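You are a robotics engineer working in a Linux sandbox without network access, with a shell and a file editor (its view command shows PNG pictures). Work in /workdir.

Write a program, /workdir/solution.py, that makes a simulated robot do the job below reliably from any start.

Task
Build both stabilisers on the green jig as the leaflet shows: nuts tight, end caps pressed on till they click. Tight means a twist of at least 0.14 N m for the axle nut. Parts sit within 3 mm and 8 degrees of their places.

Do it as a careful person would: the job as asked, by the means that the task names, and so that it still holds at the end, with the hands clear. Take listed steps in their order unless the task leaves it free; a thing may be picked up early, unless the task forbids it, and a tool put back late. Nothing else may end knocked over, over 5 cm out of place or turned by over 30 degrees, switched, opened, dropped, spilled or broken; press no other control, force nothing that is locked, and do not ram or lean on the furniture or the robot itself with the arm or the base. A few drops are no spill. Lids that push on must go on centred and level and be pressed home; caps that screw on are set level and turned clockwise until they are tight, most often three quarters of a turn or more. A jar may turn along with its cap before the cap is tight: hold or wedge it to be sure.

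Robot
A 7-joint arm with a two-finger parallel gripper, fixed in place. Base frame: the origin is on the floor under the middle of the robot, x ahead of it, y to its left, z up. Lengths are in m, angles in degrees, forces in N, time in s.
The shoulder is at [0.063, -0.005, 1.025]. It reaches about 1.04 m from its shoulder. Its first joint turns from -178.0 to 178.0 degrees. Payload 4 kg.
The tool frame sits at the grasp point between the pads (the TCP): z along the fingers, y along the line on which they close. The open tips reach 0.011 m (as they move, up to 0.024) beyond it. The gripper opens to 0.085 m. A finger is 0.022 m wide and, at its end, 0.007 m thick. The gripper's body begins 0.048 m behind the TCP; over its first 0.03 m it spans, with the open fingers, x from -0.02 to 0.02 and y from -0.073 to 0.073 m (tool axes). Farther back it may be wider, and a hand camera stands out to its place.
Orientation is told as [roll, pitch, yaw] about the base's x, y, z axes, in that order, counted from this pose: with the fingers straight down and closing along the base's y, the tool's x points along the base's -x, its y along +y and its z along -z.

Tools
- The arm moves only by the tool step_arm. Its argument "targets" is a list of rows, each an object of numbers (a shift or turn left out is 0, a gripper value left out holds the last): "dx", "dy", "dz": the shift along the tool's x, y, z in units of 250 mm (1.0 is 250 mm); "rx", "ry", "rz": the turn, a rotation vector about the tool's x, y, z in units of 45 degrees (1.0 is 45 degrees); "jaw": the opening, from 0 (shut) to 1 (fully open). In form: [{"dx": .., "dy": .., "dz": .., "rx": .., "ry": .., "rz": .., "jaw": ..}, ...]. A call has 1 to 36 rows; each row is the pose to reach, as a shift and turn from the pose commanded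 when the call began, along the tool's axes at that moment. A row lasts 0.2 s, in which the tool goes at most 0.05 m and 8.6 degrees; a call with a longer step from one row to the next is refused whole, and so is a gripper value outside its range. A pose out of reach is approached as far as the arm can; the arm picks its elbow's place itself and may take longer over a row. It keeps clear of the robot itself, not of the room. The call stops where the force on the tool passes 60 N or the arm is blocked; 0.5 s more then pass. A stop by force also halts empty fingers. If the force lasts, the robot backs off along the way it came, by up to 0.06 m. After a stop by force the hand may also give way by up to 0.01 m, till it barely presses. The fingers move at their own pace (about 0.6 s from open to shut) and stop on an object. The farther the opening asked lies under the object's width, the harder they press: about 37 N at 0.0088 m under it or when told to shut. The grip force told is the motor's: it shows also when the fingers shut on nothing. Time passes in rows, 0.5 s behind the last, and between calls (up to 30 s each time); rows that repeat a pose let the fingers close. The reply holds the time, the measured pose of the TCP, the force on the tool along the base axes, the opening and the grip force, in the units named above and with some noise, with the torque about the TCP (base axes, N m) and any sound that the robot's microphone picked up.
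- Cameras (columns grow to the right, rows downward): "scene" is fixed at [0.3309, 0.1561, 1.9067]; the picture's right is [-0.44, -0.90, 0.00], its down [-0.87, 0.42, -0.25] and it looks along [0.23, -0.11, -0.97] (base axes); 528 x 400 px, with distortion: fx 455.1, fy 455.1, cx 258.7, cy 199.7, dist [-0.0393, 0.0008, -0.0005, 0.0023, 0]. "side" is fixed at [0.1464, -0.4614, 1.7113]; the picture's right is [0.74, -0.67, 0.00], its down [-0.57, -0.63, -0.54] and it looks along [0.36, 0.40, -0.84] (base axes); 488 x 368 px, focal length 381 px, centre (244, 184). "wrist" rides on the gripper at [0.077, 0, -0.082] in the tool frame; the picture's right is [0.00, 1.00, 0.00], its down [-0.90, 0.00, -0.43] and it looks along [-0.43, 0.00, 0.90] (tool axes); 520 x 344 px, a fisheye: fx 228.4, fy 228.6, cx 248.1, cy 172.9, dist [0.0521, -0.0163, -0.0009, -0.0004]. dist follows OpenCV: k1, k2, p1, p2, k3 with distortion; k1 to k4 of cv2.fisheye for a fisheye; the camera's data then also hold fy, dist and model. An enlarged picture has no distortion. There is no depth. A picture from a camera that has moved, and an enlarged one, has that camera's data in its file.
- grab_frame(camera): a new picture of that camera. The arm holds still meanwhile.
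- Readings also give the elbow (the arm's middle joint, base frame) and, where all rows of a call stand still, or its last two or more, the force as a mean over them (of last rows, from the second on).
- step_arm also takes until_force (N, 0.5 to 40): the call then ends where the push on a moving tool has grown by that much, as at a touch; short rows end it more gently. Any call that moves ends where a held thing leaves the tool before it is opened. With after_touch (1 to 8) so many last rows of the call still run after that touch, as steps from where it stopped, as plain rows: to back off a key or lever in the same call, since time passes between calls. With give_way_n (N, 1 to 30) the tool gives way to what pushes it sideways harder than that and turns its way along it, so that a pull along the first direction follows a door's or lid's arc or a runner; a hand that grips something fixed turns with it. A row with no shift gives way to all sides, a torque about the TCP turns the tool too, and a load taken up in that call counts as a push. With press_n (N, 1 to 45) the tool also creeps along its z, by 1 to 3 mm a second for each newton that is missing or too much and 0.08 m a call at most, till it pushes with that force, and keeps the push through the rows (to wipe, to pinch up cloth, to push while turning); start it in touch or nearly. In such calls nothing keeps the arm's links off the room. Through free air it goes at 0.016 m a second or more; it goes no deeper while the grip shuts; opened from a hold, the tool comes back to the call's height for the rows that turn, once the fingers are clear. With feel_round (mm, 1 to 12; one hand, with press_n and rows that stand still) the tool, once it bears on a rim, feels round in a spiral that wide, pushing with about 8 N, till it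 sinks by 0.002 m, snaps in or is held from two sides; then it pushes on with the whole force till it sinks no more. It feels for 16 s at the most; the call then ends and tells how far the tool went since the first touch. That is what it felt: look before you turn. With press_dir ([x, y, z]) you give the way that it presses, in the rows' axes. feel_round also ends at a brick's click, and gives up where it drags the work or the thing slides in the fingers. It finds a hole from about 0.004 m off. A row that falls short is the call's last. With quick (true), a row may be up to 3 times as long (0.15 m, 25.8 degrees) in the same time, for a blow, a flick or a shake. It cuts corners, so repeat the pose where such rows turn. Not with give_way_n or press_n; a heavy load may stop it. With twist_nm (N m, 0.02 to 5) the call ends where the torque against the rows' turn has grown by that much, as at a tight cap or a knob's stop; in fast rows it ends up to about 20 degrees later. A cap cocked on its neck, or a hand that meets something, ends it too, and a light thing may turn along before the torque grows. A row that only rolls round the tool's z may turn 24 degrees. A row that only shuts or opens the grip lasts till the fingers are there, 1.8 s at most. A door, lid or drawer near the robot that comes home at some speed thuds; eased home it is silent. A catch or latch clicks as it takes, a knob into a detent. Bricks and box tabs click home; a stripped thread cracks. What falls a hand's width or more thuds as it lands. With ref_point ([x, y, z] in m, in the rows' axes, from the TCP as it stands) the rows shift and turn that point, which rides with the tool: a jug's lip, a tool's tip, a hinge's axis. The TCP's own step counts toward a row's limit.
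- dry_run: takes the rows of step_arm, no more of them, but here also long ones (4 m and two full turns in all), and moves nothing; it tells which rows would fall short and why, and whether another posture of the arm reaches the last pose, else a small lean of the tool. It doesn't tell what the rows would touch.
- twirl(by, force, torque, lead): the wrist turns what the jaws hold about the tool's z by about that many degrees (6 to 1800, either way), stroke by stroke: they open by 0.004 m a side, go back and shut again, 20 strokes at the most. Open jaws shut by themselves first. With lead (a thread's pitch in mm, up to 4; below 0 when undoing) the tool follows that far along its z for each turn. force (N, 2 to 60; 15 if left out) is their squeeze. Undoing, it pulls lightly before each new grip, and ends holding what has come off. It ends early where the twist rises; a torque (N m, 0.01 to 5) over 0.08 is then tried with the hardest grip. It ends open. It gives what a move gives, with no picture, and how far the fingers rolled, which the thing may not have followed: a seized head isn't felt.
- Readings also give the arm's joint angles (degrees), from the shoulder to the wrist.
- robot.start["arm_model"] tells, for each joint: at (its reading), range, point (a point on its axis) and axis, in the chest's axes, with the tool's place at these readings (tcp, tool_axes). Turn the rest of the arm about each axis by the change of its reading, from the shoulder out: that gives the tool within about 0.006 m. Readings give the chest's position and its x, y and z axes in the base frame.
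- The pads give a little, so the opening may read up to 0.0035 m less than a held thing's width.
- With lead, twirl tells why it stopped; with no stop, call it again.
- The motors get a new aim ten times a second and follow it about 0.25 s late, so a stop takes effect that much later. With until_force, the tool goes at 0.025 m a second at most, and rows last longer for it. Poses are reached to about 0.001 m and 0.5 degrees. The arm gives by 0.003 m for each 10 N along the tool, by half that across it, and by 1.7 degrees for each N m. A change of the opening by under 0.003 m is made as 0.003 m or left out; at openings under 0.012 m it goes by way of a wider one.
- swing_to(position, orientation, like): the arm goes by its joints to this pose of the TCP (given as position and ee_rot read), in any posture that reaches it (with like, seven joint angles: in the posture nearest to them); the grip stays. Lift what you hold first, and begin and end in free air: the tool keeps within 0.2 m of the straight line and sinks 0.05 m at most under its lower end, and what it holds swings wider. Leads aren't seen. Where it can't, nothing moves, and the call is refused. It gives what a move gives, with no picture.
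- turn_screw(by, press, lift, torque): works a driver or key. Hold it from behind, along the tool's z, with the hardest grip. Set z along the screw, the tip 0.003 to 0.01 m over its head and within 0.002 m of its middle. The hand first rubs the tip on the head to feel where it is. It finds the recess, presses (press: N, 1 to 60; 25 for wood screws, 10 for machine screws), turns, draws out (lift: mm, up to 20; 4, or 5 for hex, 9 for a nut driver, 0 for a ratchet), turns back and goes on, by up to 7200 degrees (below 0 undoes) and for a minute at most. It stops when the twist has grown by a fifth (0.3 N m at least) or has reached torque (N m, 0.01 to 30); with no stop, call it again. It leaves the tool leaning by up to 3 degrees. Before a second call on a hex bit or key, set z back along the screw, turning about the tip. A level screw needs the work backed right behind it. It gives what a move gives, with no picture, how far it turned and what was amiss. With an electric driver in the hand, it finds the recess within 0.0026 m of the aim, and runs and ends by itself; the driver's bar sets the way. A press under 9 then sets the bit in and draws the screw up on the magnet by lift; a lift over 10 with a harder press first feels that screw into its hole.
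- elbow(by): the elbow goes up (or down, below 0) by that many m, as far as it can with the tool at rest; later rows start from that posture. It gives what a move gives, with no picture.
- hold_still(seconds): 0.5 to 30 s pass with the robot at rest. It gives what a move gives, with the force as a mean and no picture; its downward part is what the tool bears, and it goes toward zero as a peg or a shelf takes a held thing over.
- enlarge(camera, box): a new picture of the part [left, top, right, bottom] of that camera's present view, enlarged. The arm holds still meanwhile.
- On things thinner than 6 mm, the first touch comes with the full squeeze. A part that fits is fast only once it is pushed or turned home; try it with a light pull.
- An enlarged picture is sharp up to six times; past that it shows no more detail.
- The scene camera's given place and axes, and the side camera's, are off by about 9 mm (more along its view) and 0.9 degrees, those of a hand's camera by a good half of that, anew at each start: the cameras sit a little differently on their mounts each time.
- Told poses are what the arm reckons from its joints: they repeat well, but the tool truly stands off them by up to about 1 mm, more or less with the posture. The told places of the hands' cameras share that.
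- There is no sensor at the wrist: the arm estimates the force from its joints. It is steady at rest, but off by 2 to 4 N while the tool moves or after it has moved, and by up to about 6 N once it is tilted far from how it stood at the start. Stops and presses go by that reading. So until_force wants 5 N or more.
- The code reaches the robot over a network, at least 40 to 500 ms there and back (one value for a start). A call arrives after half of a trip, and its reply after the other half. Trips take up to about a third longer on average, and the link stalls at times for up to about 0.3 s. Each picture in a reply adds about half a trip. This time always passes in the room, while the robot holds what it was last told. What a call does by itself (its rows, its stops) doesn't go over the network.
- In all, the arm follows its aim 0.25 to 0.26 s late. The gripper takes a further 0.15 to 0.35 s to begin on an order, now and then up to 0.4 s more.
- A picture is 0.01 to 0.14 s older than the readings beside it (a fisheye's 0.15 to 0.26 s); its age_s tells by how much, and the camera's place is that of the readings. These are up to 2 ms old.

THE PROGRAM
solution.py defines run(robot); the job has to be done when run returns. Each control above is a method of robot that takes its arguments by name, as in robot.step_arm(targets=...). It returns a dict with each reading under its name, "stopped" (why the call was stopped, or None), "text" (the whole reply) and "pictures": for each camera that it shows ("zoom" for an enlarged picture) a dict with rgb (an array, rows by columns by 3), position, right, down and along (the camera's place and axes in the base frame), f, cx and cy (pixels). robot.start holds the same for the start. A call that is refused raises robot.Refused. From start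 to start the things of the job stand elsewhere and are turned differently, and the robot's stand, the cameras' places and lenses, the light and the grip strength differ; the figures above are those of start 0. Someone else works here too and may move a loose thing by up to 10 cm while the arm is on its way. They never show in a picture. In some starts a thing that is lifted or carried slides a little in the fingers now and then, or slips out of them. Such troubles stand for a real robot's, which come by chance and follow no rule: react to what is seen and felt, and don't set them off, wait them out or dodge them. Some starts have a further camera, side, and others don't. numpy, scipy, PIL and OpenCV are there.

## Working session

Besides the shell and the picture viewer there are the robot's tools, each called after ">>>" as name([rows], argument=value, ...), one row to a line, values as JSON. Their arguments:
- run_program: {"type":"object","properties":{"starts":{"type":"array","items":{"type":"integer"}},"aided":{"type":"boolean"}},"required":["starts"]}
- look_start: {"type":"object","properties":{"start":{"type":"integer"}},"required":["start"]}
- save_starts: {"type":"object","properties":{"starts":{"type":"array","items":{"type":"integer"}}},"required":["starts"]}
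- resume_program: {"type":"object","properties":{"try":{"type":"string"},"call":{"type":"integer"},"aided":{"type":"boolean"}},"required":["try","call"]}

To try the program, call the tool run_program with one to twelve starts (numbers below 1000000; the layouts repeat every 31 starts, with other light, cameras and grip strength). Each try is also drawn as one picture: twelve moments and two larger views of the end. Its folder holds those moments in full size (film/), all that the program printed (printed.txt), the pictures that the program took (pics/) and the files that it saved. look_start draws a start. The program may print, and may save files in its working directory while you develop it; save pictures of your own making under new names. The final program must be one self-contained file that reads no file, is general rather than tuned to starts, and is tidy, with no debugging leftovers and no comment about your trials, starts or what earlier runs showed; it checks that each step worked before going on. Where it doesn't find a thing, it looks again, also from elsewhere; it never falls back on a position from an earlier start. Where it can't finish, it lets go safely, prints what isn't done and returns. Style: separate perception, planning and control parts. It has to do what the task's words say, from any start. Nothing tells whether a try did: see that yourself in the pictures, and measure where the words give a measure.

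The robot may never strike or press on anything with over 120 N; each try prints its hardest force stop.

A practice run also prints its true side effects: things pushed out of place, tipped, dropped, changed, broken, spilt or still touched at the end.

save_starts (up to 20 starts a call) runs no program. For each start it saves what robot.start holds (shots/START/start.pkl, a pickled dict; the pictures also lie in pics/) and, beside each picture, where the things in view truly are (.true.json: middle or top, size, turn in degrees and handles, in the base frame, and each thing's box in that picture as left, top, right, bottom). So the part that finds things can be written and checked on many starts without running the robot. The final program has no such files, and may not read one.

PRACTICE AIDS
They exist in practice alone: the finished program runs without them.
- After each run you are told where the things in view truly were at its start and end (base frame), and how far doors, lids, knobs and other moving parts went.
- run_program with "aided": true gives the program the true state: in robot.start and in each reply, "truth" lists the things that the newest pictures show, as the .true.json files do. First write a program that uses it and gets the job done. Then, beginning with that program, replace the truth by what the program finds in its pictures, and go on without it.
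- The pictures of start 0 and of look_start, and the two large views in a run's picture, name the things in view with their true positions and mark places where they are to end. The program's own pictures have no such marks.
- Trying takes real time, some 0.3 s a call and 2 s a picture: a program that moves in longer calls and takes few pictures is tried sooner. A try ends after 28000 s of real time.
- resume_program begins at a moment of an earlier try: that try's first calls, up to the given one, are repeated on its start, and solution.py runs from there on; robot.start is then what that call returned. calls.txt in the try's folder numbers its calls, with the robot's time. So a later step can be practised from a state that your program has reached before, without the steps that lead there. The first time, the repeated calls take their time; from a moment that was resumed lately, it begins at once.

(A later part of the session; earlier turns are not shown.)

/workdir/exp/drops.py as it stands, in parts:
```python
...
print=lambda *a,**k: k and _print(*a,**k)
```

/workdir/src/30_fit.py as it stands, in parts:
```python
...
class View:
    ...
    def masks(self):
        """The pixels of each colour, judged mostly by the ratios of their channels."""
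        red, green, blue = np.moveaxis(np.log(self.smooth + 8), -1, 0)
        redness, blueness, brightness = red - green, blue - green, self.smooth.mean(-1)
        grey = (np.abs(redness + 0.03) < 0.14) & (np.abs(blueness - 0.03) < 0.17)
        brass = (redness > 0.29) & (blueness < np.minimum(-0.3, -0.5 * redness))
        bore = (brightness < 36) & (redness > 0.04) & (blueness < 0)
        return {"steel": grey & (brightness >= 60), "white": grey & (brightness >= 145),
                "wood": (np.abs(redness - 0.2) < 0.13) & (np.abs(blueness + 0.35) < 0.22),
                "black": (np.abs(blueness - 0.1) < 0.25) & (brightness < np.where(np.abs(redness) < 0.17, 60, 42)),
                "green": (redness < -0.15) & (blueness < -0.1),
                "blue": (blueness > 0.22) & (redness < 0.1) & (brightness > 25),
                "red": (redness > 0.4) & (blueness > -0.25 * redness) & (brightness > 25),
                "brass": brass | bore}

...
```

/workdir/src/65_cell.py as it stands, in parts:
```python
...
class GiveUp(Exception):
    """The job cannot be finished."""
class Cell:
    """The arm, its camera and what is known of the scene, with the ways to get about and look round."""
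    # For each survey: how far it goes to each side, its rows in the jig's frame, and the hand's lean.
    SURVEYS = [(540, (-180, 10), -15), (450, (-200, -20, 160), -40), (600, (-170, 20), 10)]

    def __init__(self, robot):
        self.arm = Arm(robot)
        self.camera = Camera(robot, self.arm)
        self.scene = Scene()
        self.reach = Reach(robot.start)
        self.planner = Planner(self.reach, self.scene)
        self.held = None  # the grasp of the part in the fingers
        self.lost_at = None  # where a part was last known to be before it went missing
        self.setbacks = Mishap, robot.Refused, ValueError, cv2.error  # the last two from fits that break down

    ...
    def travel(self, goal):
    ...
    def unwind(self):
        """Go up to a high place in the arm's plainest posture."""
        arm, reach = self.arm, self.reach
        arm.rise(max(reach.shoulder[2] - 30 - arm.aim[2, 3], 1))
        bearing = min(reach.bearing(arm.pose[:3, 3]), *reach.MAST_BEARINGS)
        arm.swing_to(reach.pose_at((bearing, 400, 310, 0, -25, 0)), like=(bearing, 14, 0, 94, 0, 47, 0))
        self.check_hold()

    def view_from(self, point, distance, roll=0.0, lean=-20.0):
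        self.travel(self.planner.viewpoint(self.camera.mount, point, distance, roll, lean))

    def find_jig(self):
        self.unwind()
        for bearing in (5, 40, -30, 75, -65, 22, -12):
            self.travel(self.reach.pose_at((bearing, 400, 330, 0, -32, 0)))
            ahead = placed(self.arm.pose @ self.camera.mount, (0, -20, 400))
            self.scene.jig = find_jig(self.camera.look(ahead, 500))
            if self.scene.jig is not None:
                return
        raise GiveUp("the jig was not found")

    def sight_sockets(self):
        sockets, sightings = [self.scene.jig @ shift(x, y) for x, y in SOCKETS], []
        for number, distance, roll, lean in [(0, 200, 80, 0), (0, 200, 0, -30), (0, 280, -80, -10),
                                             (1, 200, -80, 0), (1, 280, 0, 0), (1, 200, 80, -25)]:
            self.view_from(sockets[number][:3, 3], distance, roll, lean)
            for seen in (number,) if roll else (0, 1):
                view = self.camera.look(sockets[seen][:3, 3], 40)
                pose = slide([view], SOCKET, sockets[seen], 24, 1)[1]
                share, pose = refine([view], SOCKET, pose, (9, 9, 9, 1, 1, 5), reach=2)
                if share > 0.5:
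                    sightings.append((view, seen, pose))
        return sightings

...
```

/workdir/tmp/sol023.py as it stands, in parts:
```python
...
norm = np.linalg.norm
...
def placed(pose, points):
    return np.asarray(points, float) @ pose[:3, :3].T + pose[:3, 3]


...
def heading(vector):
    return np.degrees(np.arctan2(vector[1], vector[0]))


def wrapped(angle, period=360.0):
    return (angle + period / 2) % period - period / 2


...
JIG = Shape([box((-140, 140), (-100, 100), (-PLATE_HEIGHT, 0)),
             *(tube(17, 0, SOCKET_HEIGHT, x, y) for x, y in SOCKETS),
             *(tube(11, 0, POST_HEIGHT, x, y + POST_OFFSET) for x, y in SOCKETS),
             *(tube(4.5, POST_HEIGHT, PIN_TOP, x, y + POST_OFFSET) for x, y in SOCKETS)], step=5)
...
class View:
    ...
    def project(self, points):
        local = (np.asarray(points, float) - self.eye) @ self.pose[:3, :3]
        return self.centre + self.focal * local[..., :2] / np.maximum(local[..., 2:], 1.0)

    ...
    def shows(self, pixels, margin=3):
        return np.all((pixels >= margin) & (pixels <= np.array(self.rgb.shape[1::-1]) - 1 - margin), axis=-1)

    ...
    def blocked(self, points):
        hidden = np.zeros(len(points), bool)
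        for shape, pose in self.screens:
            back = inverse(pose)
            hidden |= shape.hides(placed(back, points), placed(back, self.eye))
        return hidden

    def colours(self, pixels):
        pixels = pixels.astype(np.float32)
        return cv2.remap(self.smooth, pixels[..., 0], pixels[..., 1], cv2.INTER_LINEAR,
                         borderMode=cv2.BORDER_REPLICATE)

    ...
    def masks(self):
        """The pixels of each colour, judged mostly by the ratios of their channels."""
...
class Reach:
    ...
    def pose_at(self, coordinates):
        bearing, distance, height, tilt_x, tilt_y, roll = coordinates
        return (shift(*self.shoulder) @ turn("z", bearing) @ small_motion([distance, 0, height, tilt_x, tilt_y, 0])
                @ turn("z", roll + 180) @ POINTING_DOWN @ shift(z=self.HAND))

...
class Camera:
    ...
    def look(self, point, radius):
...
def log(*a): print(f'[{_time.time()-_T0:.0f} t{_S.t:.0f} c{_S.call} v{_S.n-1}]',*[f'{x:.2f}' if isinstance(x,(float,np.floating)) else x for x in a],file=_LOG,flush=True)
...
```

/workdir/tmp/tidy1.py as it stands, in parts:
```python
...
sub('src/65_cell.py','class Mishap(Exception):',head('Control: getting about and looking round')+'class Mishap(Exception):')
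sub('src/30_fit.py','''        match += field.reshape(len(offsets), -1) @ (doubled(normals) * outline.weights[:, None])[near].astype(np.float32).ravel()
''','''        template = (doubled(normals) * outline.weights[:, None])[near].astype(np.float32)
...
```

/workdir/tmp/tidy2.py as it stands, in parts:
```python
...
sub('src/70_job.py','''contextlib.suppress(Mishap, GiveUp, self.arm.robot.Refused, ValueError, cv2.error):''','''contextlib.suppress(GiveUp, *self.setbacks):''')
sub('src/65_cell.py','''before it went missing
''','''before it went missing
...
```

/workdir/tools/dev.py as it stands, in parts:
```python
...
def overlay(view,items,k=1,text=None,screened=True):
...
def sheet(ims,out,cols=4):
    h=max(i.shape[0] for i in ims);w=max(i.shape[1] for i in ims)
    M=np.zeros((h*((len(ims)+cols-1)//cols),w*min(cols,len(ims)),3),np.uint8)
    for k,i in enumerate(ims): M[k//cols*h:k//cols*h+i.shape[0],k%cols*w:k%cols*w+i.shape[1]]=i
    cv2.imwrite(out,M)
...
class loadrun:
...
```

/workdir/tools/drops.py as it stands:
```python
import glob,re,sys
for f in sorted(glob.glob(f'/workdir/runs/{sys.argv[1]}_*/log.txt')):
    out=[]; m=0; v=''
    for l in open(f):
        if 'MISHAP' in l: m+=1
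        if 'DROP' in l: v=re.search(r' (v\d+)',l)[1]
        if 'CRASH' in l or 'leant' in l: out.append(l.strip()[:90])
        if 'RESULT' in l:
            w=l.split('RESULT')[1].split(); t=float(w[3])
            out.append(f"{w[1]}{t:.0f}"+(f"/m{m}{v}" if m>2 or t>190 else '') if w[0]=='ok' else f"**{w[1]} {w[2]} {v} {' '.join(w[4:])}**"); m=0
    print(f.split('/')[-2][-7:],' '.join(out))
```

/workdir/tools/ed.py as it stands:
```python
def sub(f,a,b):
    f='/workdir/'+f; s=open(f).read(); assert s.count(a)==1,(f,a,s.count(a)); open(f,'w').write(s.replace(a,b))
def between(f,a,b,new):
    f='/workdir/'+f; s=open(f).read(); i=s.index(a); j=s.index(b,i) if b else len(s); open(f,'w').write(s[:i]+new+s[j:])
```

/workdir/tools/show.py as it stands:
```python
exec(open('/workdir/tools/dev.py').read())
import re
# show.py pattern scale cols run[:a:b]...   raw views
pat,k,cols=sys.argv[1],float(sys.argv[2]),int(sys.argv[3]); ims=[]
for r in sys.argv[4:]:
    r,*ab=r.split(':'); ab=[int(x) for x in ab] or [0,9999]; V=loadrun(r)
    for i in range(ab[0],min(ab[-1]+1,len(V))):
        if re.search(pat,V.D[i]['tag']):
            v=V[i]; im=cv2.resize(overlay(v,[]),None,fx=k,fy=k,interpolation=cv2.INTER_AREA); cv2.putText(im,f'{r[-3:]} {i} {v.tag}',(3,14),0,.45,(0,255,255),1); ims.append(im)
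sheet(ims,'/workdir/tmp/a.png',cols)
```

View /workdir/tmp/a.png

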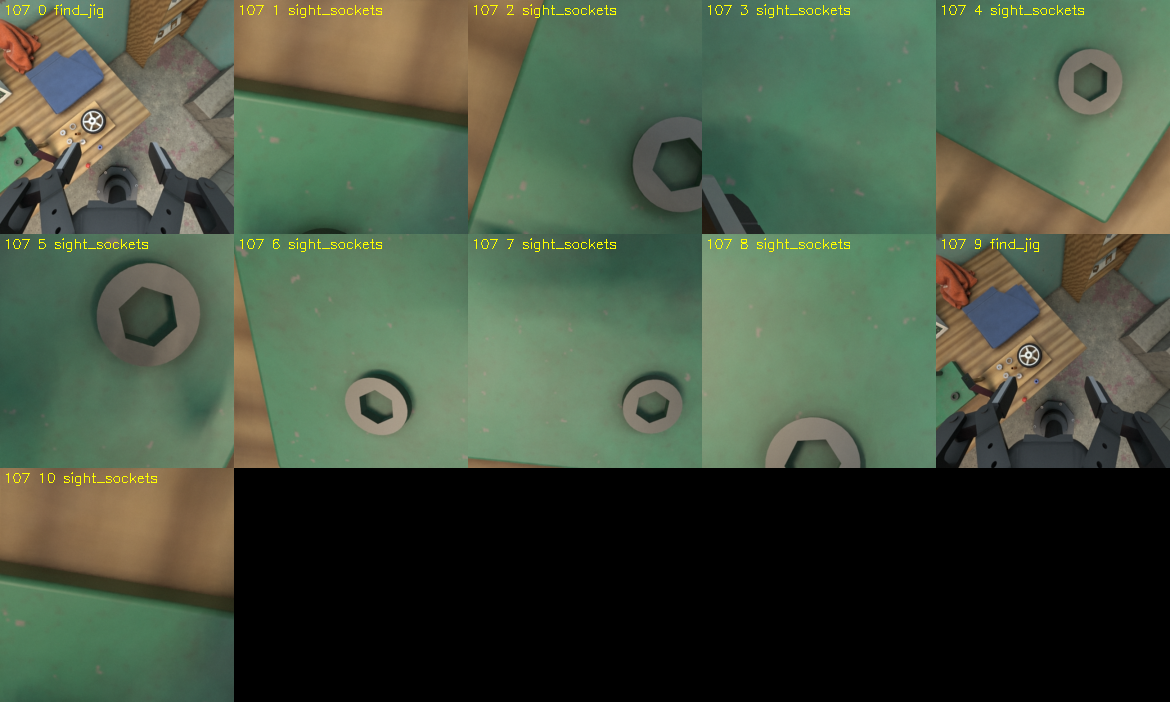

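```bash
cd /workdir && cat tools/dev.py | head -135; cat > tmp/jg.py <<'E'
exec(open('/workdir/tools/dev.py').read())
for d in sorted(glob.glob('/workdir/runs/01[78]_*')+glob.glob('/workdir/runs/023_*')):
    r=os.path.basename(d); V=loadrun(r); n=[i for i in range(len(V)) if V.D[i]['tag']=='sight_sockets']
    a=V.D[n[0]]['scene']['jig']; b=V.D[-1]['scene']['jig']; v=V[n[0]-1]
    P=placed(b,JIG.hull); print(r,n[0],len(n),(a-b)[:3,3].round(),round(wrapped(heading(a[:3,0])-heading(b[:3,0])),1),'shown',v.shows(v.project(P)).mean().round(2),'blocked',v.blocked(P[::20]).mean().round(2),'bearing',round(heading(b[:2,3]-(63,-5))),round(norm(b[:2,3]-(63,-5))))
E
python tmp/jg.py; python tools/show.py '' 0.7 3 023_start100:96:101
```

```text
import glob,json,os,pickle,sys
for f in sorted(glob.glob('/workdir/src/*.py')):
    exec(compile(open(f).read(),f,'exec'))
np.set_printoptions(precision=2,suppress=True,linewidth=170)
def load(f,corr=np.eye(4)):
    c=json.load(open(f[:-3]+'json')); rgb=cv2.imread(f)[...,::-1].copy()
    R=Rotation.from_matrix(np.array([c['right'],c['down'],c['along']]).T).as_matrix()
    return View(rgb,frame(R,np.array(c['position'])*1000)@corr,c['f'],(c['cx']-.5,c['cy']-.5))
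def overlay(view,items,k=1,text=None,screened=True):
    im=cv2.resize(np.clip(view.rgb[...,::-1],0,255).astype(np.uint8),None,fx=k,fy=k,interpolation=cv2.INTER_CUBIC)
    for shape,pose in items:
        o=Outline(view,shape,pose,screened)
        if len(o.points)==0: continue
        px,_=o.drawn(pose); _,_,off,cl=o.measure(pose,3)
        for p,a,c in zip(px,off,cl):
            q=np.round((p+.5)*k-.5).astype(int)
            cv2.circle(im,(int(q[0]),int(q[1])),1 if k>=3.5 else 0,(0,255,0) if abs(a)<1.8 and c>.4 else (255,0,255),-1)
    if text: cv2.putText(im,text,(3,14),0,.45,(0,255,255),1)
    return im
def sheet(ims,out,cols=4):
    h=max(i.shape[0] for i in ims);w=max(i.shape[1] for i in ims)
    M=np.zeros((h*((len(ims)+cols-1)//cols),w*min(cols,len(ims)),3),np.uint8)
    for k,i in enumerate(ims): M[k//cols*h:k//cols*h+i.shape[0],k%cols*w:k%cols*w+i.shape[1]]=i
    cv2.imwrite(out,M)
def stream(f):
    out=[]
    with open(f,'rb') as h:
        while True:
            try: x=pickle.load(h)
            except Exception: return out
            out+=x if isinstance(x,list) else [x]
KINDS={k.name:k for k,_ in STEPS}
class loadrun:
    def __init__(s,run):
        s.run=run; s.D=stream(f'/workdir/runs/{run}/views.pkl'); s.F=sorted(glob.glob(f'/workdir/runs/{run}/pics/*zoom.png'),key=lambda f:int(f.split('/')[-1].split('_')[0])); s.C={}; s.F=s.F[max(len(s.F)-len(s.D),0):]
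    def __len__(s): return min(len(s.D),len(s.F))
    def __iter__(s): return (s[i] for i in range(len(s)))
    def __getitem__(s,i):
        if i not in s.C:
            d,f=s.D[i],s.F[i]; o=int(round(d.get('opening',85)))
            v=View(cv2.imread(f)[...,::-1]*np.float32(d.get('gains',1)),d['pose'],d['focal'],d['centre'],d['tool'],[(finger_shape(o,o),d['tool'])]); v.d=d; v.tag=d['tag']; v.file=f; v.n=i; s.C[i]=v
        return s.C[i]
    def events(s): return stream(f'/workdir/runs/{s.run}/events.pkl')
    def scene(s,i): return mkscene(s.D[i]['scene'])
def mkscene(d):
    sc=Scene(); sc.jig=d['jig']; sc.boards=[(board_shape(k),p) for k,p in d['boards']]; sc.spots=d['spots']; sc.clutter=d.get('clutter',np.zeros((0,3)))
    sc.loose=[Part(KINDS[n],p) for n,p in d['loose']]; sc.fitted=[Part(KINDS[n],p) for n,p in d['fitted']]; sc.stations=[Station(*x) for x in d['stations']]
    return sc
def reach_of(start): return Reach(pickle.load(open(f'/workdir/shots/{start}/start.pkl','rb')))
def truth_pose(t):
    return shift(*(1000*np.array(t['centre'])))@turn('z',t['yaw'])
def calib006(run):
    V=loadrun(run); T=pickle.load(open(f'/workdir/runs/{run}/truth.pkl','rb'))
    j=[t for t in T if 'jig' in t['name']][0]
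    J=shift(1000*j['centre'][0],1000*j['centre'][1],762)@turn('z',j['yaw'])
    D=[]
    for i,v in enumerate([v for v in V if v.tag=='cal']):
        m,P=slide(v,SOCKET,J@shift(*SOCKETS[i%2],7.5),15,.7); q,P=refine([v],SOCKET,P,[5,5,5,1,1,5])
        o=Outline(v,SOCKET,P); px,n,off,cl=o.measure(P,3); k=(cl>.5)&(abs(off)<1.5)
        D.append((v,v.pose.copy(),o.points[k],px[k],n[k],i%2))
    def res(x):
        out=[]
        for v,p0,pts,px,n,i in D:
            v.pose=p0@small_motion(x[:6]); P=J@shift(*x[6:9])@turn('z',x[9])@shift(x[10]*(2*i-1),-48,7.5)
            out.append(((v.project(placed(P,pts))-px)*n).sum(1)*v.pixel_size(P[:3,3])); v.pose=p0
        return np.concatenate(out)
    o=least_squares(res,np.r_[np.zeros(10),72])
    print(run,o.x,np.sqrt(np.mean(o.fun**2)))
    for v in V: v.pose=v.pose@small_motion(o.x[:6])
    return V,T,J@shift(*o.x[6:9])@turn('z',o.x[9])
from scipy.spatial import cKDTree
def fitdims(make,x0,cases,slack=[3,3,3,2,2,5],iters=4,reach=6):
    x=np.array(x0,float); poses=[c[1] for c in cases]
    for it in range(iters):
        S=make(*x); obs=[]
        for i,(vs,_) in enumerate(cases):
            q,poses[i]=refine(vs,S,poses[i],slack)
            for v in vs:
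                o=Outline(v,S,poses[i]); px,n,off,cl=o.measure(poses[i],reach if it<iters-2 else 3); obs.append((v,i,px[cl>.5]))
        def res(y):
            S=make(*y[:len(x)]); out=[]
            for v,i,px in obs:
                P=shift(*y[len(x)+3*i:len(x)+3*i+3])@poses[i]
                d,n=Outline(v,S,P,False).drawn(P); k=cKDTree(d).query(px)[1]
                out.append(np.abs(((px-d[k])*n[k]).sum(1)))
            return np.r_[np.concatenate(out),(y[:len(x)]-x0)*.3]
        y0=np.r_[x,np.zeros(3*len(cases))]
        def jac(y):
            r=res(y); return np.array([np.clip((res(y+.01*e)-r)/.01,-20,20) for e in np.eye(len(y))]).T
        o=least_squares(res,y0,jac,loss='soft_l1',f_scale=.7,max_nfev=5); x=o.x[:len(x)]
        poses=[shift(*o.x[len(x)+3*i:len(x)+3*i+3])@p for i,p in enumerate(poses)]
    return x,poses
def run006(s):
    C=pickle.load(open('/workdir/tmp/cal006.pkl','rb'))[s]; V=loadrun(f'006_start{s}')
    for v,d in zip(V,C[0]): v.pose=d['pose']
    return V,pickle.load(open(f'/workdir/runs/006_start{s}/truth.pkl','rb')),C[1]
S11=(31,32,33,36,37,38,41,44,45,46,49)
def run011(s):
    r=f'011_start{s}'; L=lambda n:pickle.load(open(f'/workdir/runs/{r}/{n}.pkl','rb'))
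    return [v for v in loadrun(r) if v.tag=='survey'],L('truth'),L('jig')
def balanced(V,J):
    ring=np.array([(x+14*np.cos(a),y+14*np.sin(a),7.5) for x,y in SOCKETS for a in np.arange(0,6.2,.2)]); c=[]
    for v in V:
        px=v.project(placed(J,ring)); px=px[v.shows(px)]
        if len(px) and v.tag.startswith('survey'): c.append(v.colours(px[None])[0])
    g=115/np.median(np.vstack(c),0); out=[]
    for v in V:
        w=View((v.rgb*g).astype(np.float32),v.pose,v.focal,v.centre); w.tool,w.d,w.tag,w.file=v.tool,v.d,v.tag,v.file
        o=int(round(v.d.get('opening',85))); w.screens=[(finger_shape(o,o),w.tool)]; out.append(w)
    return out
def run011(s):
    r=f'011_start{s}'; L=lambda n:pickle.load(open(f'/workdir/runs/{r}/{n}.pkl','rb'))
    return [v for v in balanced(loadrun(r),L('jig')) if v.tag=='survey'],L('truth'),L('jig')
def mosaic(V,J,items=(),z=-10,k=1.4,labels=()):
    xs,ys=np.meshgrid(np.arange(-640,640,1/k),np.arange(140,-300,-1/k)); P=placed(J,np.dstack([xs,ys,np.full(xs.shape,z)]))
    M=np.zeros(xs.shape+(3,),np.uint8); best=np.full(xs.shape,1e9)
    for v in V:
        px=v.project(P).astype(np.float32); d=np.abs(px-260).max(-1); im=cv2.remap(overlay(v,items),px[...,0],px[...,1],cv2.INTER_LINEAR)
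        m=(d<best)&(d<259); M[m]=im[m]; best[m]=d[m]
    for t,p in labels:
        q=placed(inverse(J),p); cv2.putText(M,t,(int((q[0]+640)*k)-20,int((140-q[1])*k)-18),0,.42,(0,255,255),1)
    return M
import time,collections
ALL=collections.Counter([k for k,_ in STEPS]*2)
def scene011(s):
    V,T,J=run011(s); sc=Scene(); sc.jig=J; sc.boards=list(zip([board_shape(-1),board_shape(1)],pickle.load(open('/workdir/tmp/boards.pkl','rb'))[s])); sc.sockets=[J@shift(x,y) for x,y in SOCKETS]
    return V,T,sc
def shrunk(v,k):
    if k>=1: return v
    w=View(cv2.resize(v.rgb.astype(np.float32),None,fx=k,fy=k,interpolation=cv2.INTER_AREA),v.pose,v.focal*k,(v.centre+.5)*k-.5,v.tool,v.screens); w.n=v.n; w.d=v.d; return w
017_start31 1 8 [-0. -2. -8.] 0.3 shown 1.0 blocked 0.0 bearing 7 608
017_start32 2 8 [ -0.   0. -14.] -0.5 shown 1.0 blocked 0.25 bearing 58 537
017_start33 2 8 [-7. -8. -3.] -0.2 shown 1.0 blocked 0.25 bearing 58 538
017_start36 2 8 [-1. -3. 10.] 0.1 shown 1.0 blocked 0.0 bearing 55 686
017_start37 1 8 [ 2. -2. -6.] 0.0 shown 1.0 blocked 0.0 bearing 11 666
017_start38 1 16 [ -3.  20. -17.] 0.0 shown 0.59 blocked 0.0 bearing 51 678
017_start41 1 8 [ -2.   3. -16.] 0.0 shown 0.84 blocked 0.09 bearing 46 625
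017_start45 2 8 [-4.  1. -9.] 0.2 shown 1.0 blocked 0.0 bearing 55 684
017_start46 1 16 [ -6.  19. -29.] -1.1 shown 0.69 blocked 0.06 bearing 51 629
017_start49 1 8 [-0. -6. -5.] 0.3 shown 1.0 blocked 0.11 bearing 14 519
017_start50 2 8 [-3.  4. -9.] -0.5 shown 1.0 blocked 0.08 bearing 56 636
017_start75 1 8 [ -3.  17. -22.] 0.7 shown 0.67 blocked 0.07 bearing 51 629
018_start33 2 8 [-7. -8. -4.] -0.4 shown 1.0 blocked 0.25 bearing 58 538
018_start34 1 8 [  0.   8. -21.] -1.0 shown 0.69 blocked 0.05 bearing 51 628
018_start35 1 8 [-10.   0.   6.] 0.4 shown 0.59 blocked 0.0 bearing 51 679
018_start39 2 8 [ -2.  -1. -22.] -1.5 shown 0.99 blocked 0.34 bearing 13 566
018_start40 2 8 [ 1.  3. -6.] -0.3 shown 1.0 blocked 0.06 bearing 47 575
018_start42 4 8 [-2.  3. -4.] -0.1 shown 1.0 blocked 0.23 bearing 57 586
018_start43 4 8 [-1.  0. -9.] 0.5 shown 1.0 blocked 0.29 bearing 52 578
018_start44 1 8 [-9.  9. -8.] 0.3 shown 0.7 blocked 0.06 bearing 51 628
018_start47 2 8 [ 2.  2. -0.] -0.0 shown 1.0 blocked 0.07 bearing 51 628
018_start48 1 8 [-1.  1.  4.] -0.7 shown 1.0 blocked 0.02 bearing 8 558
018_start50 2 8 [-3.  4. -9.] -0.5 shown 1.0 blocked 0.08 bearing 56 635
018_start77 2 8 [0. 1. 6.] -0.0 shown 1.0 blocked 0.08 bearing 51 629
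023_start100 1 16 [  4.  14. -19.] -0.1 shown 0.58 blocked 0.0 bearing 51 678
023_start103 1 16 [  0.  19. -28.] -1.0 shown 0.84 blocked 0.09 bearing 47 626
023_start106 1 24 [ -5.  37. -41.] 0.0 shown 0.71 blocked 0.05 bearing 51 628
023_start107 1 24 [-1.  4. -4.] -0.6 shown 0.52 blocked 0.0 bearing 58 693
023_start108 2 8 [-1.  3. -7.] -0.4 shown 1.0 blocked 0.07 bearing 51 629
023_start111 2 8 [-4. -3. -3.] -0.7 shown 1.0 blocked 0.39 bearing 14 518
023_start112 2 8 [ 1.  2. -6.] -0.0 shown 1.0 blocked 0.07 bearing 56 635
023_start93 1 8 [-1.  2. -1.] -0.2 shown 1.0 blocked 0.0 bearing 7 607
023_start94 2 8 [-3.  6. -0.] -0.4 shown 1.0 blocked 0.25 bearing 58 539
023_start95 4 8 [-1.  5. -4.] 0.7 shown 1.0 blocked 0.25 bearing 58 538
023_start98 1 16 [  8.  18. -34.] -0.0 shown 0.43 blocked 0.0 bearing 55 685
023_start99 1 8 [ -3.  -2. -11.] -0.2 shown 1.0 blocked 0.0 bearing 11 665
```

View /workdir/tmp/a.png

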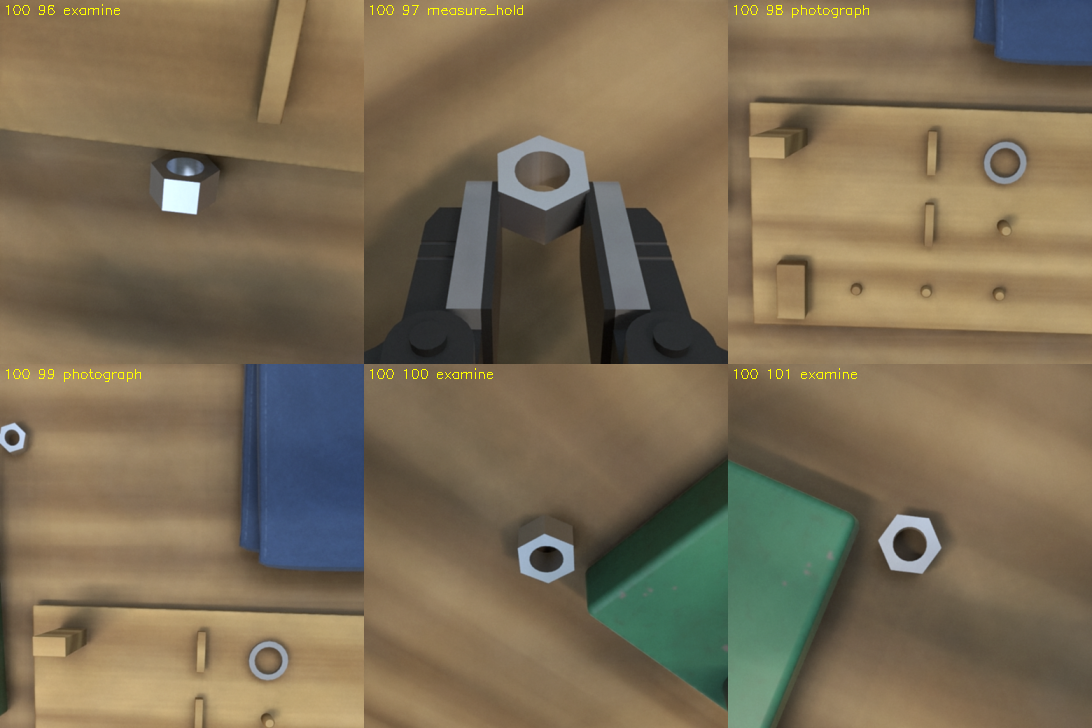

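```bash
cd /workdir && for s in 93 112 99 94 95; do echo "== $s"; grep -B4 -A5 "MISHAP" runs/023_start$s/log.txt | cut -c1-170; done; echo; for s in 103 108 98; do echo "== $s"; grep -B3 "set down" runs/023_start$s/log.txt | cut -c1-120; done
```

```text
== 93
[1191 t775 c407 v80]   tip 0.50 [ 0.1 -0.5]
[1191 t775 c407 v80]  onbolt washer 0.84 [ 0.6 -0.2  0.2  0.1  0.4 -0. ]
[1191 t775 c407 v80] FIT nut left
[1200 t786 c413 v82]  pinpoint nut 0.79@-129,-197 z -22.78 [ 0.3 -0.4 -0.8]
[1209 t799 c419 v82] MISHAP the fingers missed the nut
[1209 t799 c419 v82] FIT nut left
[1215 t803 c423 v84] found 2 views 1 nut 0.61@-63,-216
[1226 t814 c429 v86]  pinpoint nut 0.80@-63,-215 z -22.35 [ 0.5  0.1 -0.4]
[1234 t825 c434 v86]  picked lean -0.10 [-0.1 -0.  25.2] op 16.70 25.80 [ 11.   35.8 -11.  111.9  11.6  33.1 -32.4]
[1239 t829 c437 v87]  held nut 0.63 [ 0.8  0.2 -1.3 -0.1 -0.1  0.1]
== 112
[995 t563 c311 v65]  onbolt spacer 0.60 [ 0.5 -0.7 -0.3 -0.3 -0.1  0. ]
[995 t563 c311 v65] FIT bracket left
[1005 t572 c317 v67]  pinpoint bracket 0.75@-199,-112 z 0.39 [0.1 0.3 0.4]
[1016 t584 c322 v67]    said: stopped in row 3: the held thing left the tool; the commanded pose is now the measured one [-0.9  0.   0.2] op 0.00
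[1016 t584 c322 v67] MISHAP the bracket slipped out of the fingers
[1016 t584 c322 v67] FIT bracket left
[1022 t588 c326 v69] found 2 views 3 bracket 0.87@-199,-108 washer 0.93@-294,-121 cap 0.75@-129,-216
[1031 t598 c332 v71]  pinpoint bracket 0.74@-199,-108 z 1.13 [-0.   0.1  1.7]
[1043 t610 c337 v71]  picked lean -9.80 [-69.7   0.   41.7] op 30.00 43.40 [ 76.4  44.2  -4.7  80.   11.6  48.3 -41.5]
[1049 t614 c340 v72]  held bracket 0.76 [-0.1  0.4  0.5 -0.3 -0.1  0. ]
--
[1204 t759 c430 v85]   tip 0.47 [-0.3 -0.1]
[1204 t759 c430 v85]  onbolt washer 0.77 [0.5 0.4 0.4 0.1 0.3 0. ]
[1204 t759 c430 v85] FIT nut left
[1214 t770 c436 v87]  pinpoint nut 0.77@-527,-181 z -22.03 [-0.4  0.2 -0.1]
[1223 t782 c442 v87] MISHAP the fingers missed the nut
[1223 t782 c442 v87] FIT nut left
[1228 t786 c446 v89] found 2 views 1 nut 0.60@-559,-108
[1238 t796 c452 v91]  pinpoint nut 0.77@-559,-108 z -22.10 [-0.3  0.  -0.1]
[1245 t808 c457 v91]  picked lean -29.90 [-10.1  -0.   24.5] op 16.80 43.70 [102.3  72.6  -0.7  33.3  18.9  48.8 -37. ]
[1253 t814 c460 v92]  held nut 0.60 [ 1.   0.2  0.3  0.3 -0.1  0.2]
== 99
[680 t333 c183 v44]   tip 0.60 [-0.1 -0.6]
[683 t333 c183 v44]  onbolt wheel 0.79 [-0.7 -0.5  0.7 -0.4  0.6  0. ]
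[683 t333 c183 v44] FIT wheel right
[712 t344 c189 v46]  pinpoint wheel 0.77/t9@527,-118 z -12.60 [0.5 0.2 0.1]
[729 t366 c195 v46] MISHAP the fingers missed the wheel
[729 t366 c195 v46] FIT wheel right
[739 t370 c199 v48] found 2 views 1 wheel 0.84/t7@538,-70
[768 t382 c205 v50]  pinpoint wheel 0.82/t7@539,-70 z -14.00 [ 0.6 -0.1  0.4]
[787 t403 c210 v50]  picked lean -9.97 [-4.9  0.  48.4] op 31.70 28.80 [-38.3  67.2  -5.4  32.7   2.4  75.8 -15.5]
[803 t409 c213 v51]  held wheel 0.79 [ 0.  -0.4 -0.   0.6  0.   0.1]
== 94
[458 t252 c130 v37] FIT bush right
[477 t265 c136 v39]  pinpoint bush 0.85@347,-121 z -10.49 [ 0.6  0.1 -0.5]
[492 t278 c141 v39]  picked lean -0.10 [-0.1  0.  42.5] op 13.60 34.90 [ 22.6  36.7  12.2 100.7 -10.8  43.6  14.9]
[495 t280 c142 v39]    said: stopped in row 9: the held thing left the tool; the commanded pose is now the measured one [ 0.5 -0.4 -1.1] op 0.00
[495 t280 c142 v39] MISHAP the bush slipped out of the fingers
[495 t280 c142 v39] FIT bush right
[500 t284 c145 v40]   tip 0.48 [0.1 0.1]
[501 t284 c145 v40]  onbolt bush 0.11 [ 1.5 -1.5 42.  -0.1 -0.2  0. ]
[501 t284 c145 v40] MISHAP the bush is not on the jig
[501 t284 c145 v40] FIT bush right
[513 t289 c149 v42] found 2 views 5 bracket 0.85@199,-112 washer 0.89@294,-71 washer 0.88@294,-121 spacer 0.78@240,-217 bush 0.59@237,-72
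[534 t304 c155 v44]  pinpoint bush 0.79@238,-72 z -10.10 [ 0.5 -0.3 -0.2]
[551 t319 c161 v44]  picked lean 4.60 [-6.   0.  42.7] op 13.60 35.00 [ 41.2  39.9  24.4  97.2 -25.1  50.9 -42.6]
[561 t325 c164 v45]  held bush 0.55 [ 0.8  0.  -0.2 -0.1 -0.3  0. ]
== 95
[957 t533 c315 v67] FIT bracket left
[966 t541 c321 v69]  pinpoint bracket 0.78@-199,-112 z 1.21 [1.4 0.3 1.3]
[976 t552 c326 v69]  picked lean -9.90 [-69.7   0.   41.6] op 30.10 39.00 [ 81.   35.8  -7.9  98.1  17.4  40.2 -54.3]
[980 t554 c327 v69]    said: stopped in row 4: the held thing left the tool; the commanded pose is now the measured one [ 0.8 -1.   0.5] op 0.00
[980 t554 c327 v69] MISHAP the bracket slipped out of the fingers
[980 t554 c327 v69] FIT bracket left
[984 t557 c330 v70]   tip 0.37 [-0.  -0.2]
[984 t557 c330 v70]  onbolt bracket 0.11 [ 1.  -0.8 25.6 -0.5 -1.1 -0.9]
[984 t557 c330 v70] MISHAP the bracket is not on the jig
[984 t557 c330 v70] FIT bracket left
[989 t560 c334 v72] found 2 views 3 bracket 0.73@-194,-95 washer 0.84@-294,-121 nut 0.63@-222,-225
[999 t569 c340 v74]  pinpoint bracket 0.81@-194,-95 z 1.98 [ 0.3 -0.3  0.6]
[1007 t580 c345 v74]  picked lean -9.90 [-70.5  -0.   41.6] op 30.10 38.70 [ 78.7  36.7  -8.9  96.   17.8  41.3 -53. ]
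[1013 t584 c348 v75]  held bracket 0.77 [-0.4 -0.5  0.7 -0.1 -0.2  0.4]

== 103
[991 t533 c321 v71]  picked lean -64.79 [-6.4  0.  23.5] op 17.70 30.00 [  0.2  38.7   7.  113.3 -66.6  26.9 -67.5]
[1011 t544 c324 v72]  held spacer 0.85 [ 0.4  0.1 -0.1 -0.1  0.9 -0.3]
[1022 t550 c326 v72]   let go at [219.9  99.6 -11.6] tilt 2.42 [-4.3  1.6  2.9]
[1025 t553 c328 v72]  set down spacer 1.00@220,100
--
[1073 t590 c345 v76]  picked lean -60.01 [-6.4  0.  24.9] op 17.70 30.30 [ 16.2  68.6   2.9  42.5 -35.5  65.2 -90.2]
[1090 t600 c348 v77]  held spacer 0.83 [-0.3  0.  -0.1  0.1  0.5  0.1]
[1100 t605 c350 v77]   let go at [-261.7  100.2  -14.4] tilt 0.87 [0.3 0.7 6.3]
[1108 t609 c352 v77]  set down spacer 1.00@-259,100
--
[2795 t1316 c577 v109]  picked lean -155.00 [-2.6  0.  12.6] op 17.90 18.00 [ 63.3  51.6 -10.3  80.8 -11.7  64.5 -43.8]
[2817 t1326 c580 v110]  held cap 0.76 [-1.1 -0.   1.4 -0.6  0.   0.3]
[2828 t1332 c582 v110]   let go at [ 405.3 -147.4    1.5] tilt 92.97 [-4.1  2.4  3.4]
[2830 t1334 c584 v110]  set down cap 1.00/t90@400,-139
--
[2867 t1362 c598 v113]  held cap 0.82 [-1.3 -0.1  1.5  0.  -0.1  0.1]
[2875 t1367 c600 v113]    said: stopped in row 1: the force on the tool changed by as much as was asked; the commanded p
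[2877 t1368 c601 v113]   let go at [220.   99.8  -9.6] tilt 0.41 [-6.7  1.6  0.9]
[2881 t1371 c603 v113]  set down cap 1.00@220,100
== 108
[577 t151 c70 v26]  held bolt 0.52 [-0.5  0.5  0.2 -0.  -0.6 -0.2]
[580 t151 c71 v27]   head 2.00
[586 t157 c73 v27]   let go at [  -3.8 -204.6  -10.9] tilt 90.53 [ 1.8  1.4 -2. ]
[589 t160 c75 v27]  set down bolt 1.00/t90@0,-160
--
[647 t200 c89 v30]  held bolt 0.67 [0.1 0.2 0.4 0.1 0.1 0.2]
[650 t200 c90 v31]   head -9.00
[660 t206 c92 v31]   let go at [ 118.3 -138.8  -20.2] tilt 2.75 [-0.9 -2.3  0.3]
[664 t210 c94 v31]  set down bolt 1.00@120,-140
--
[1223 t672 c339 v71]  picked lean -65.04 [-3.2 -0.  22.7] op 17.50 33.50 [18.5 57.3  3.7 65.8  9.6 78.1 27.8]
[1234 t680 c342 v72]  held spacer 0.79 [-0.8  0.3 -0.3 -0.1 -0.5 -0.2]
[1243 t687 c344 v72]   let go at [179.3  98.6 -13.1] tilt 3.97 [ 3.  -0.8  0.6]
[1245 t690 c346 v72]  set down spacer 1.00@179,99
--
[2324 t1197 c526 v99]  picked lean -75.12 [-12.    0.   22.9] op 19.50 32.70 [ 25.6  35.   19.6 117.8 -52.5  25.8 -95.3]
[2343 t1207 c529 v100]  held nut 0.80 [ 0.8  0.4 -1.2  0.3  0.4 -0.5]
[2351 t1213 c531 v100]   let go at [-240.8   98.8  -16.7] tilt 12.64 [-0.3 -2.5  0.6]
[2354 t1216 c533 v100]  set down nut 1.00@-240,99
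== 98
[446 t170 c96 v36]   head -30.00
[458 t180 c98 v36]    said: stopped in row 1: the force on the tool changed by as much as was asked; the commanded pose 
[460 t180 c99 v36]   let go at [  -0.3 -140.4  -18.8] tilt 0.40 [-3.  -1.6  0.5]
[463 t184 c101 v36]  set down bolt 1.00@0,-140
```

```bash
cd /workdir && cat > tmp/sl.py <<'E'
import glob,re
for d in sorted(glob.glob('runs/01[2-8]_*')+glob.glob('runs/023_*')):
    try: L=open(d+'/log.txt').read().split('\n')
    except: continue
    for i,l in enumerate(L):
        m=re.search(r'MISHAP the (\w+) slipped',l)
        if not m: continue
        k=m[1]; row=re.search(r'row (\d+)',L[i-1]); pre=[x for x in L[:i] if 'pinpoint '+k in x]; post=[x for x in L[i:] if 'pinpoint '+k in x]
        f=lambda x:re.search(r'pinpoint \w+ (\S+ z \S+)',x)[1]
        print(d[5:],k,'row',row and row[1],'after',L[i-2].split('] ')[1].split()[0],f(pre[-1]) if pre else '', '->',f(post[0]) if post else '')
E
python tmp/sl.py; cat > tmp/gr.py <<'E'
exec(open('/workdir/tools/dev.py').read())
out=[]
for d in sorted(glob.glob('/workdir/runs/01[178]_*')+glob.glob('/workdir/runs/023_*')):
    r=os.path.basename(d); V=loadrun(r); n=[i for i in range(len(V)) if V.D[i]['tag']=='sight_sockets']
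    if not n or 'scene' not in V.D[-1]: continue
    b=V.D[-1]['scene']['jig']; v=V[n[0]-1]; P=placed(b,JIG.points[np.abs(JIG.points[:,2])<.1][::10]); px=v.project(P); ok=v.shows(px)&~v.blocked(P)
    c=np.log(v.colours(px[ok][None])[0]+8); out.append((np.median(c[:,0]-c[:,1]),np.median(c[:,2]-c[:,1]),np.exp(np.median(c[:,1]))-8,*V.D[-1]['gains']))
out=np.array(out); print(len(out)); print(out.min(0),out.max(0),out.mean(0),out.std(0),sep='\n')
E
python tmp/gr.py; cat exp/drops.py
```

```text
012_start40 wheel row 4 after pinpoint 0.74@-470,-103 z -9.23 -> 0.74@-470,-103 z -9.34
012_start40 nut row 4 after picked 0.87@384,-229 z -22.21 -> 0.89@385,-229 z -21.62
012_start44 bracket row 4 after pinpoint 0.75@200,-112 z 1.41 -> 0.75@200,-112 z 1.52
012_start44 cap row None after FIT 0.57@43,-194 z -22.43 -> 0.65@299,-184 z -10.61
012_start46 bolt row 1 after head 0.47/t95@-9,-144 z -9.55 -> 0.53/t95@-15,-141 z -10.00
017_start45 bolt row 16 after picked 0.66@-328,-254 z -21.71 -> 0.71@338,-160 z -9.56
017_start45 spacer row 15 after picked 0.81/t90@-255,-39 z -14.08 -> 0.90@21,-163 z -22.30
017_start49 wheel row 8 after picked 0.78/t12@-503,-146 z -9.91 -> 0.74@-411,-101 z -9.91
018_start33 bracket row 4 after picked 0.76@-200,-112 z 0.90 -> 0.78@-205,-102 z 1.15
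018_start35 nut row 9 after picked 0.87@367,-233 z -22.23 -> 0.76/t89@251,-149 z -1.66
018_start39 wheel row 4 after pinpoint 0.78/t9@519,-136 z -12.37 -> 0.79/t9@525,-135 z -13.34
018_start40 bracket row 4 after picked 0.76@-199,-112 z 0.62 -> 0.78@-198,-111 z 0.51
018_start47 cap row 4 after picked 0.85@-142,-159 z -22.27 -> 0.81/t152@-116,-184 z -4.25
018_start48 bracket row 4 after pinpoint 0.78@-199,-112 z 1.43 -> 0.78@-199,-108 z 1.52
018_start50 wheel row 4 after pinpoint 0.76@437,-108 z -10.10 -> 0.78@437,-106 z -10.15
018_start77 wheel row 4 after picked 0.79@431,-111 z -10.50 -> 0.81@431,-109 z -10.10
018_start77 cap row 4 after picked 0.80@-429,-169 z -9.94 -> 0.72/t178@-441,-187 z 8.32
023_start100 nut row 24 after held 0.76/t90@-266,-28 z -13.00 -> 0.81@156,98 z -21.82
023_start112 bracket row 3 after pinpoint 0.75@-199,-112 z 0.39 -> 0.74@-199,-108 z 1.13
023_start94 bush row 9 after picked 0.85@347,-121 z -10.49 -> 0.79@238,-72 z -10.10
023_start95 bracket row 4 after picked 0.78@-199,-112 z 1.21 -> 0.81@-194,-95 z 1.98
36
[-0.41 -0.31 97.24  0.63  0.7   0.81]
[ -0.17  -0.17 177.6    1.09   1.23   1.48]
[ -0.31  -0.25 136.38   0.89   0.96   1.06]
[ 0.06  0.04 18.44  0.12  0.12  0.14]

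_S.drop=False; _S.armed=False; _S.broken=set(); _S.kinds=None
def _skip(self,nut,height,station): pass
Builder.tighten=_skip
_send0=Arm._send
def _send1(self,poses,opening=None,touching=False,**options):
    if not _S.armed: return _send0(self,poses,opening,touching,**options)
    _S.armed=_S.drop=False
    k=0 if _S.rng.random()<.35 else int(_S.rng.integers(0,min(len(poses),34)))
    rows=[dict(zip(("dx","dy","dz","rx","ry","rz"),(motion_values(inverse(self.aim)@p)/[250,250,250,45,45,45]).tolist())) for p in poses[:k+3]]
    rows[k]['jaw']=min((self.opening+10)/85,1)
    self._read(self.robot.step_arm(targets=rows)); self.aim=self.pose
    log('DROP row',k,'of',len(poses),_j(self.pose[:3,3]))
    self.set_jaws(0)
    return False
Arm._send=_send1
_travel0=Cell.travel
def _travel1(self,goal):
    _S.armed=bool(_S.drop and self.held and self.held.allows_fitting())
    _travel0(self,goal)
Cell.travel=_travel1
def _mock(b,kind,height,station):
    b.fetch(kind,station)
    if _S.drop: b.hover(station,height,TIP_HEIGHT)
    b.set_down(); b.scene.fitted.append(b.scene.loose.pop())
def _run(robot):
    b=Builder(robot); _S.rng=np.random.default_rng(int(abs(robot.start['position'][0])*1e4)); _S.drop=False
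    persist(b,b.calibrate); persist(b,b.survey)
    for kind,height in STEPS:
        for st in b.scene.stations:
            _S.drop=_S.kinds is None or kind in _S.kinds; t=_S.t
            try:
                if kind is CAP or st.name in _S.broken: persist(b,_mock,b,kind,height,st,tries=7)
                else: persist(b,b.fit,kind,height,st,tries=7)
                log('RESULT ok',kind.name,st.name,_S.t-t)
            except GiveUp as e:
                log('RESULT FAIL',kind.name,st.name,_S.t-t,e); _S.broken.add(st.name); st.served=False; _S.drop=False; b.lost_at=None
                b.stand_down()
                same=[p for p in b.scene.loose if p.kind is kind]
                if b.scene.missing()[kind] or not same: b.scene.fitted.append(Part(kind,b.scene.jig@shift(0,400,-22)))
                else:
                    p=b.choose(kind,st); b.scene.loose.remove(p); b.scene.fitted.append(p)
_print=print
print=lambda *a,**k: k and _print(*a,**k)
```

```bash
cd /workdir && cat > tmp/e1.py <<'E'
import sys; sys.path.insert(0,'tools')
from ed import *
sub('src/30_fit.py','''"green": (redness < -0.15) & (blueness < -0.1),''','''"green": (redness + blueness < -0.32) & (np.maximum(redness, blueness) < -0.05),''')
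between('src/65_cell.py','    def find_jig(self):','    def sight_sockets','''    def find_jig(self):
        """Look round for the jig, then measure it again from right in front of it."""
        scene, camera = self.scene, self.camera
        self.unwind()
        for bearing in itertools.islice(self.bearings, len(self.BEARINGS)):
            self.travel(self.reach.pose_at((bearing, 400, 330, 0, -32, 0)))
            scene.jig = find_jig(camera.look(placed(self.arm.pose @ camera.mount, (0, -20, 400)), 500))
            if scene.jig is not None:
                self.view_from(scene.jig[:3, 3], 420)
                scene.jig = find_jig(camera.look(scene.jig[:3, 3], 270))
            if scene.jig is not None:
                return
        raise GiveUp("the jig was not found")

''')
sub('src/65_cell.py','''    # For each survey''','''    BEARINGS = (5, 50, -30, 75, 28, -65, -12)  # in which the jig is looked for
    # For each survey''')
sub('src/65_cell.py','''        self.held = None  # the grasp''','''        self.bearings = itertools.cycle(self.BEARINGS)
        self.held = None  # the grasp''')
E
python tmp/e1.py; cat > tmp/jg2.py <<'E'
exec(open('/workdir/tools/dev.py').read())
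ims=[]
for d in sorted(glob.glob('/workdir/runs/01[78]_*')+glob.glob('/workdir/runs/023_*'))[int(sys.argv[1])::2]:
    r=os.path.basename(d); V=loadrun(r); n=[i for i in range(len(V)) if V.D[i]['tag']=='sight_sockets']
    b=V.D[-1]['scene']['jig']; o=[]
    for i in range(n[0]):
        v=V[i]; a=find_jig(v); P=placed(b,JIG.hull)
        o.append(f"{v.shows(v.project(P)).mean():.1f}:"+('-' if a is None else f"{(a-b)[:3,3].round()}{wrapped(heading(a[:3,0])-heading(b[:3,0])):.0f}"))
    print(r,*o,flush=True)
E
python tmp/jg2.py 0 > tmp/o0 & python tmp/jg2.py 1 > tmp/o1; wait; sort tmp/o0 tmp/o1
```

```text
017_start31 1.0:[-0. -2. -8.]0
017_start32 0.7:- 1.0:[ -0.   0. -14.]-1
017_start33 0.7:- 1.0:[-7. -8. -3.]-0
017_start36 0.4:- 1.0:[-1. -3. 10.]0
017_start37 1.0:[ 2. -2. -6.]0
017_start38 0.6:-
017_start41 0.8:[-1. -6. -3.]-0
017_start45 0.4:- 1.0:[-4.  1. -9.]0
017_start46 0.7:[ -4.   7. -15.]-0
017_start49 1.0:[-0. -6. -5.]0
017_start50 0.5:- 1.0:[-3.  4. -9.]-0
017_start75 0.7:[ -3.  17. -23.]1
018_start33 0.7:- 1.0:[-7. -8. -4.]-0
018_start34 0.7:-
018_start35 0.6:[-10.   0.   6.]0
018_start39 1.0:[ -0.   8. -10.]-1 1.0:[ -2.  -1. -22.]-1
018_start40 0.9:- 1.0:[ 1.  3. -5.]-0
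018_start42 0.6:- 1.0:[-1.  8.  1.]-1 0.0:- 1.0:[-2.  3. -4.]-0
018_start43 0.8:- 1.0:[ -4.   1. -12.]0 0.0:- 1.0:[-1.  0. -9.]0
018_start44 0.7:[-8.  8. -7.]0
018_start47 0.7:- 1.0:[ 2.  2. -0.]-0
018_start48 1.0:[-1.  1.  4.]-1
018_start50 0.5:- 1.0:[-3.  4. -9.]-1
018_start77 0.7:- 1.0:[0. 1. 6.]-0
023_start100 0.6:[  4.  14. -18.]-0
023_start103 0.8:[  0.  18. -28.]-1
023_start106 0.7:[ -5.  41. -45.]0
023_start107 0.5:[-1.  2. -2.]-0
023_start108 0.7:- 1.0:[-1.  3. -7.]-0
023_start111 1.0:- 1.0:[-4. -3. -3.]-1
023_start112 0.5:- 1.0:[ 1.  2. -6.]-0
023_start93 1.0:[-1.  2. -1.]-0
023_start94 0.7:- 1.0:[-3.  6. -0.]-0
023_start95 0.7:- 1.0:[-3.  7. -6.]0 0.0:- 1.0:[-2.  5. -4.]1
023_start98 0.4:[  8.  18. -34.]-0
023_start99 1.0:[ -3.  -2. -11.]-0
```

```bash
cd /workdir && cat > tmp/jg3.py <<'E'
exec(open('/workdir/tools/dev.py').read())
ims=[]
for r,i in [('023_start111',0),('023_start95',1),('018_start40',0)]:
    v=loadrun(r)[i]; a=overlay(v,[]); b=a.copy(); b[v.masks['green']]=(255,0,255); ims+=[cv2.resize(np.vstack([a,b]),None,fx=.7,fy=.7,interpolation=cv2.INTER_AREA)]
sheet(ims,'tmp/a.png',3)
E
python tmp/jg3.py
```

```text
(no output)
```

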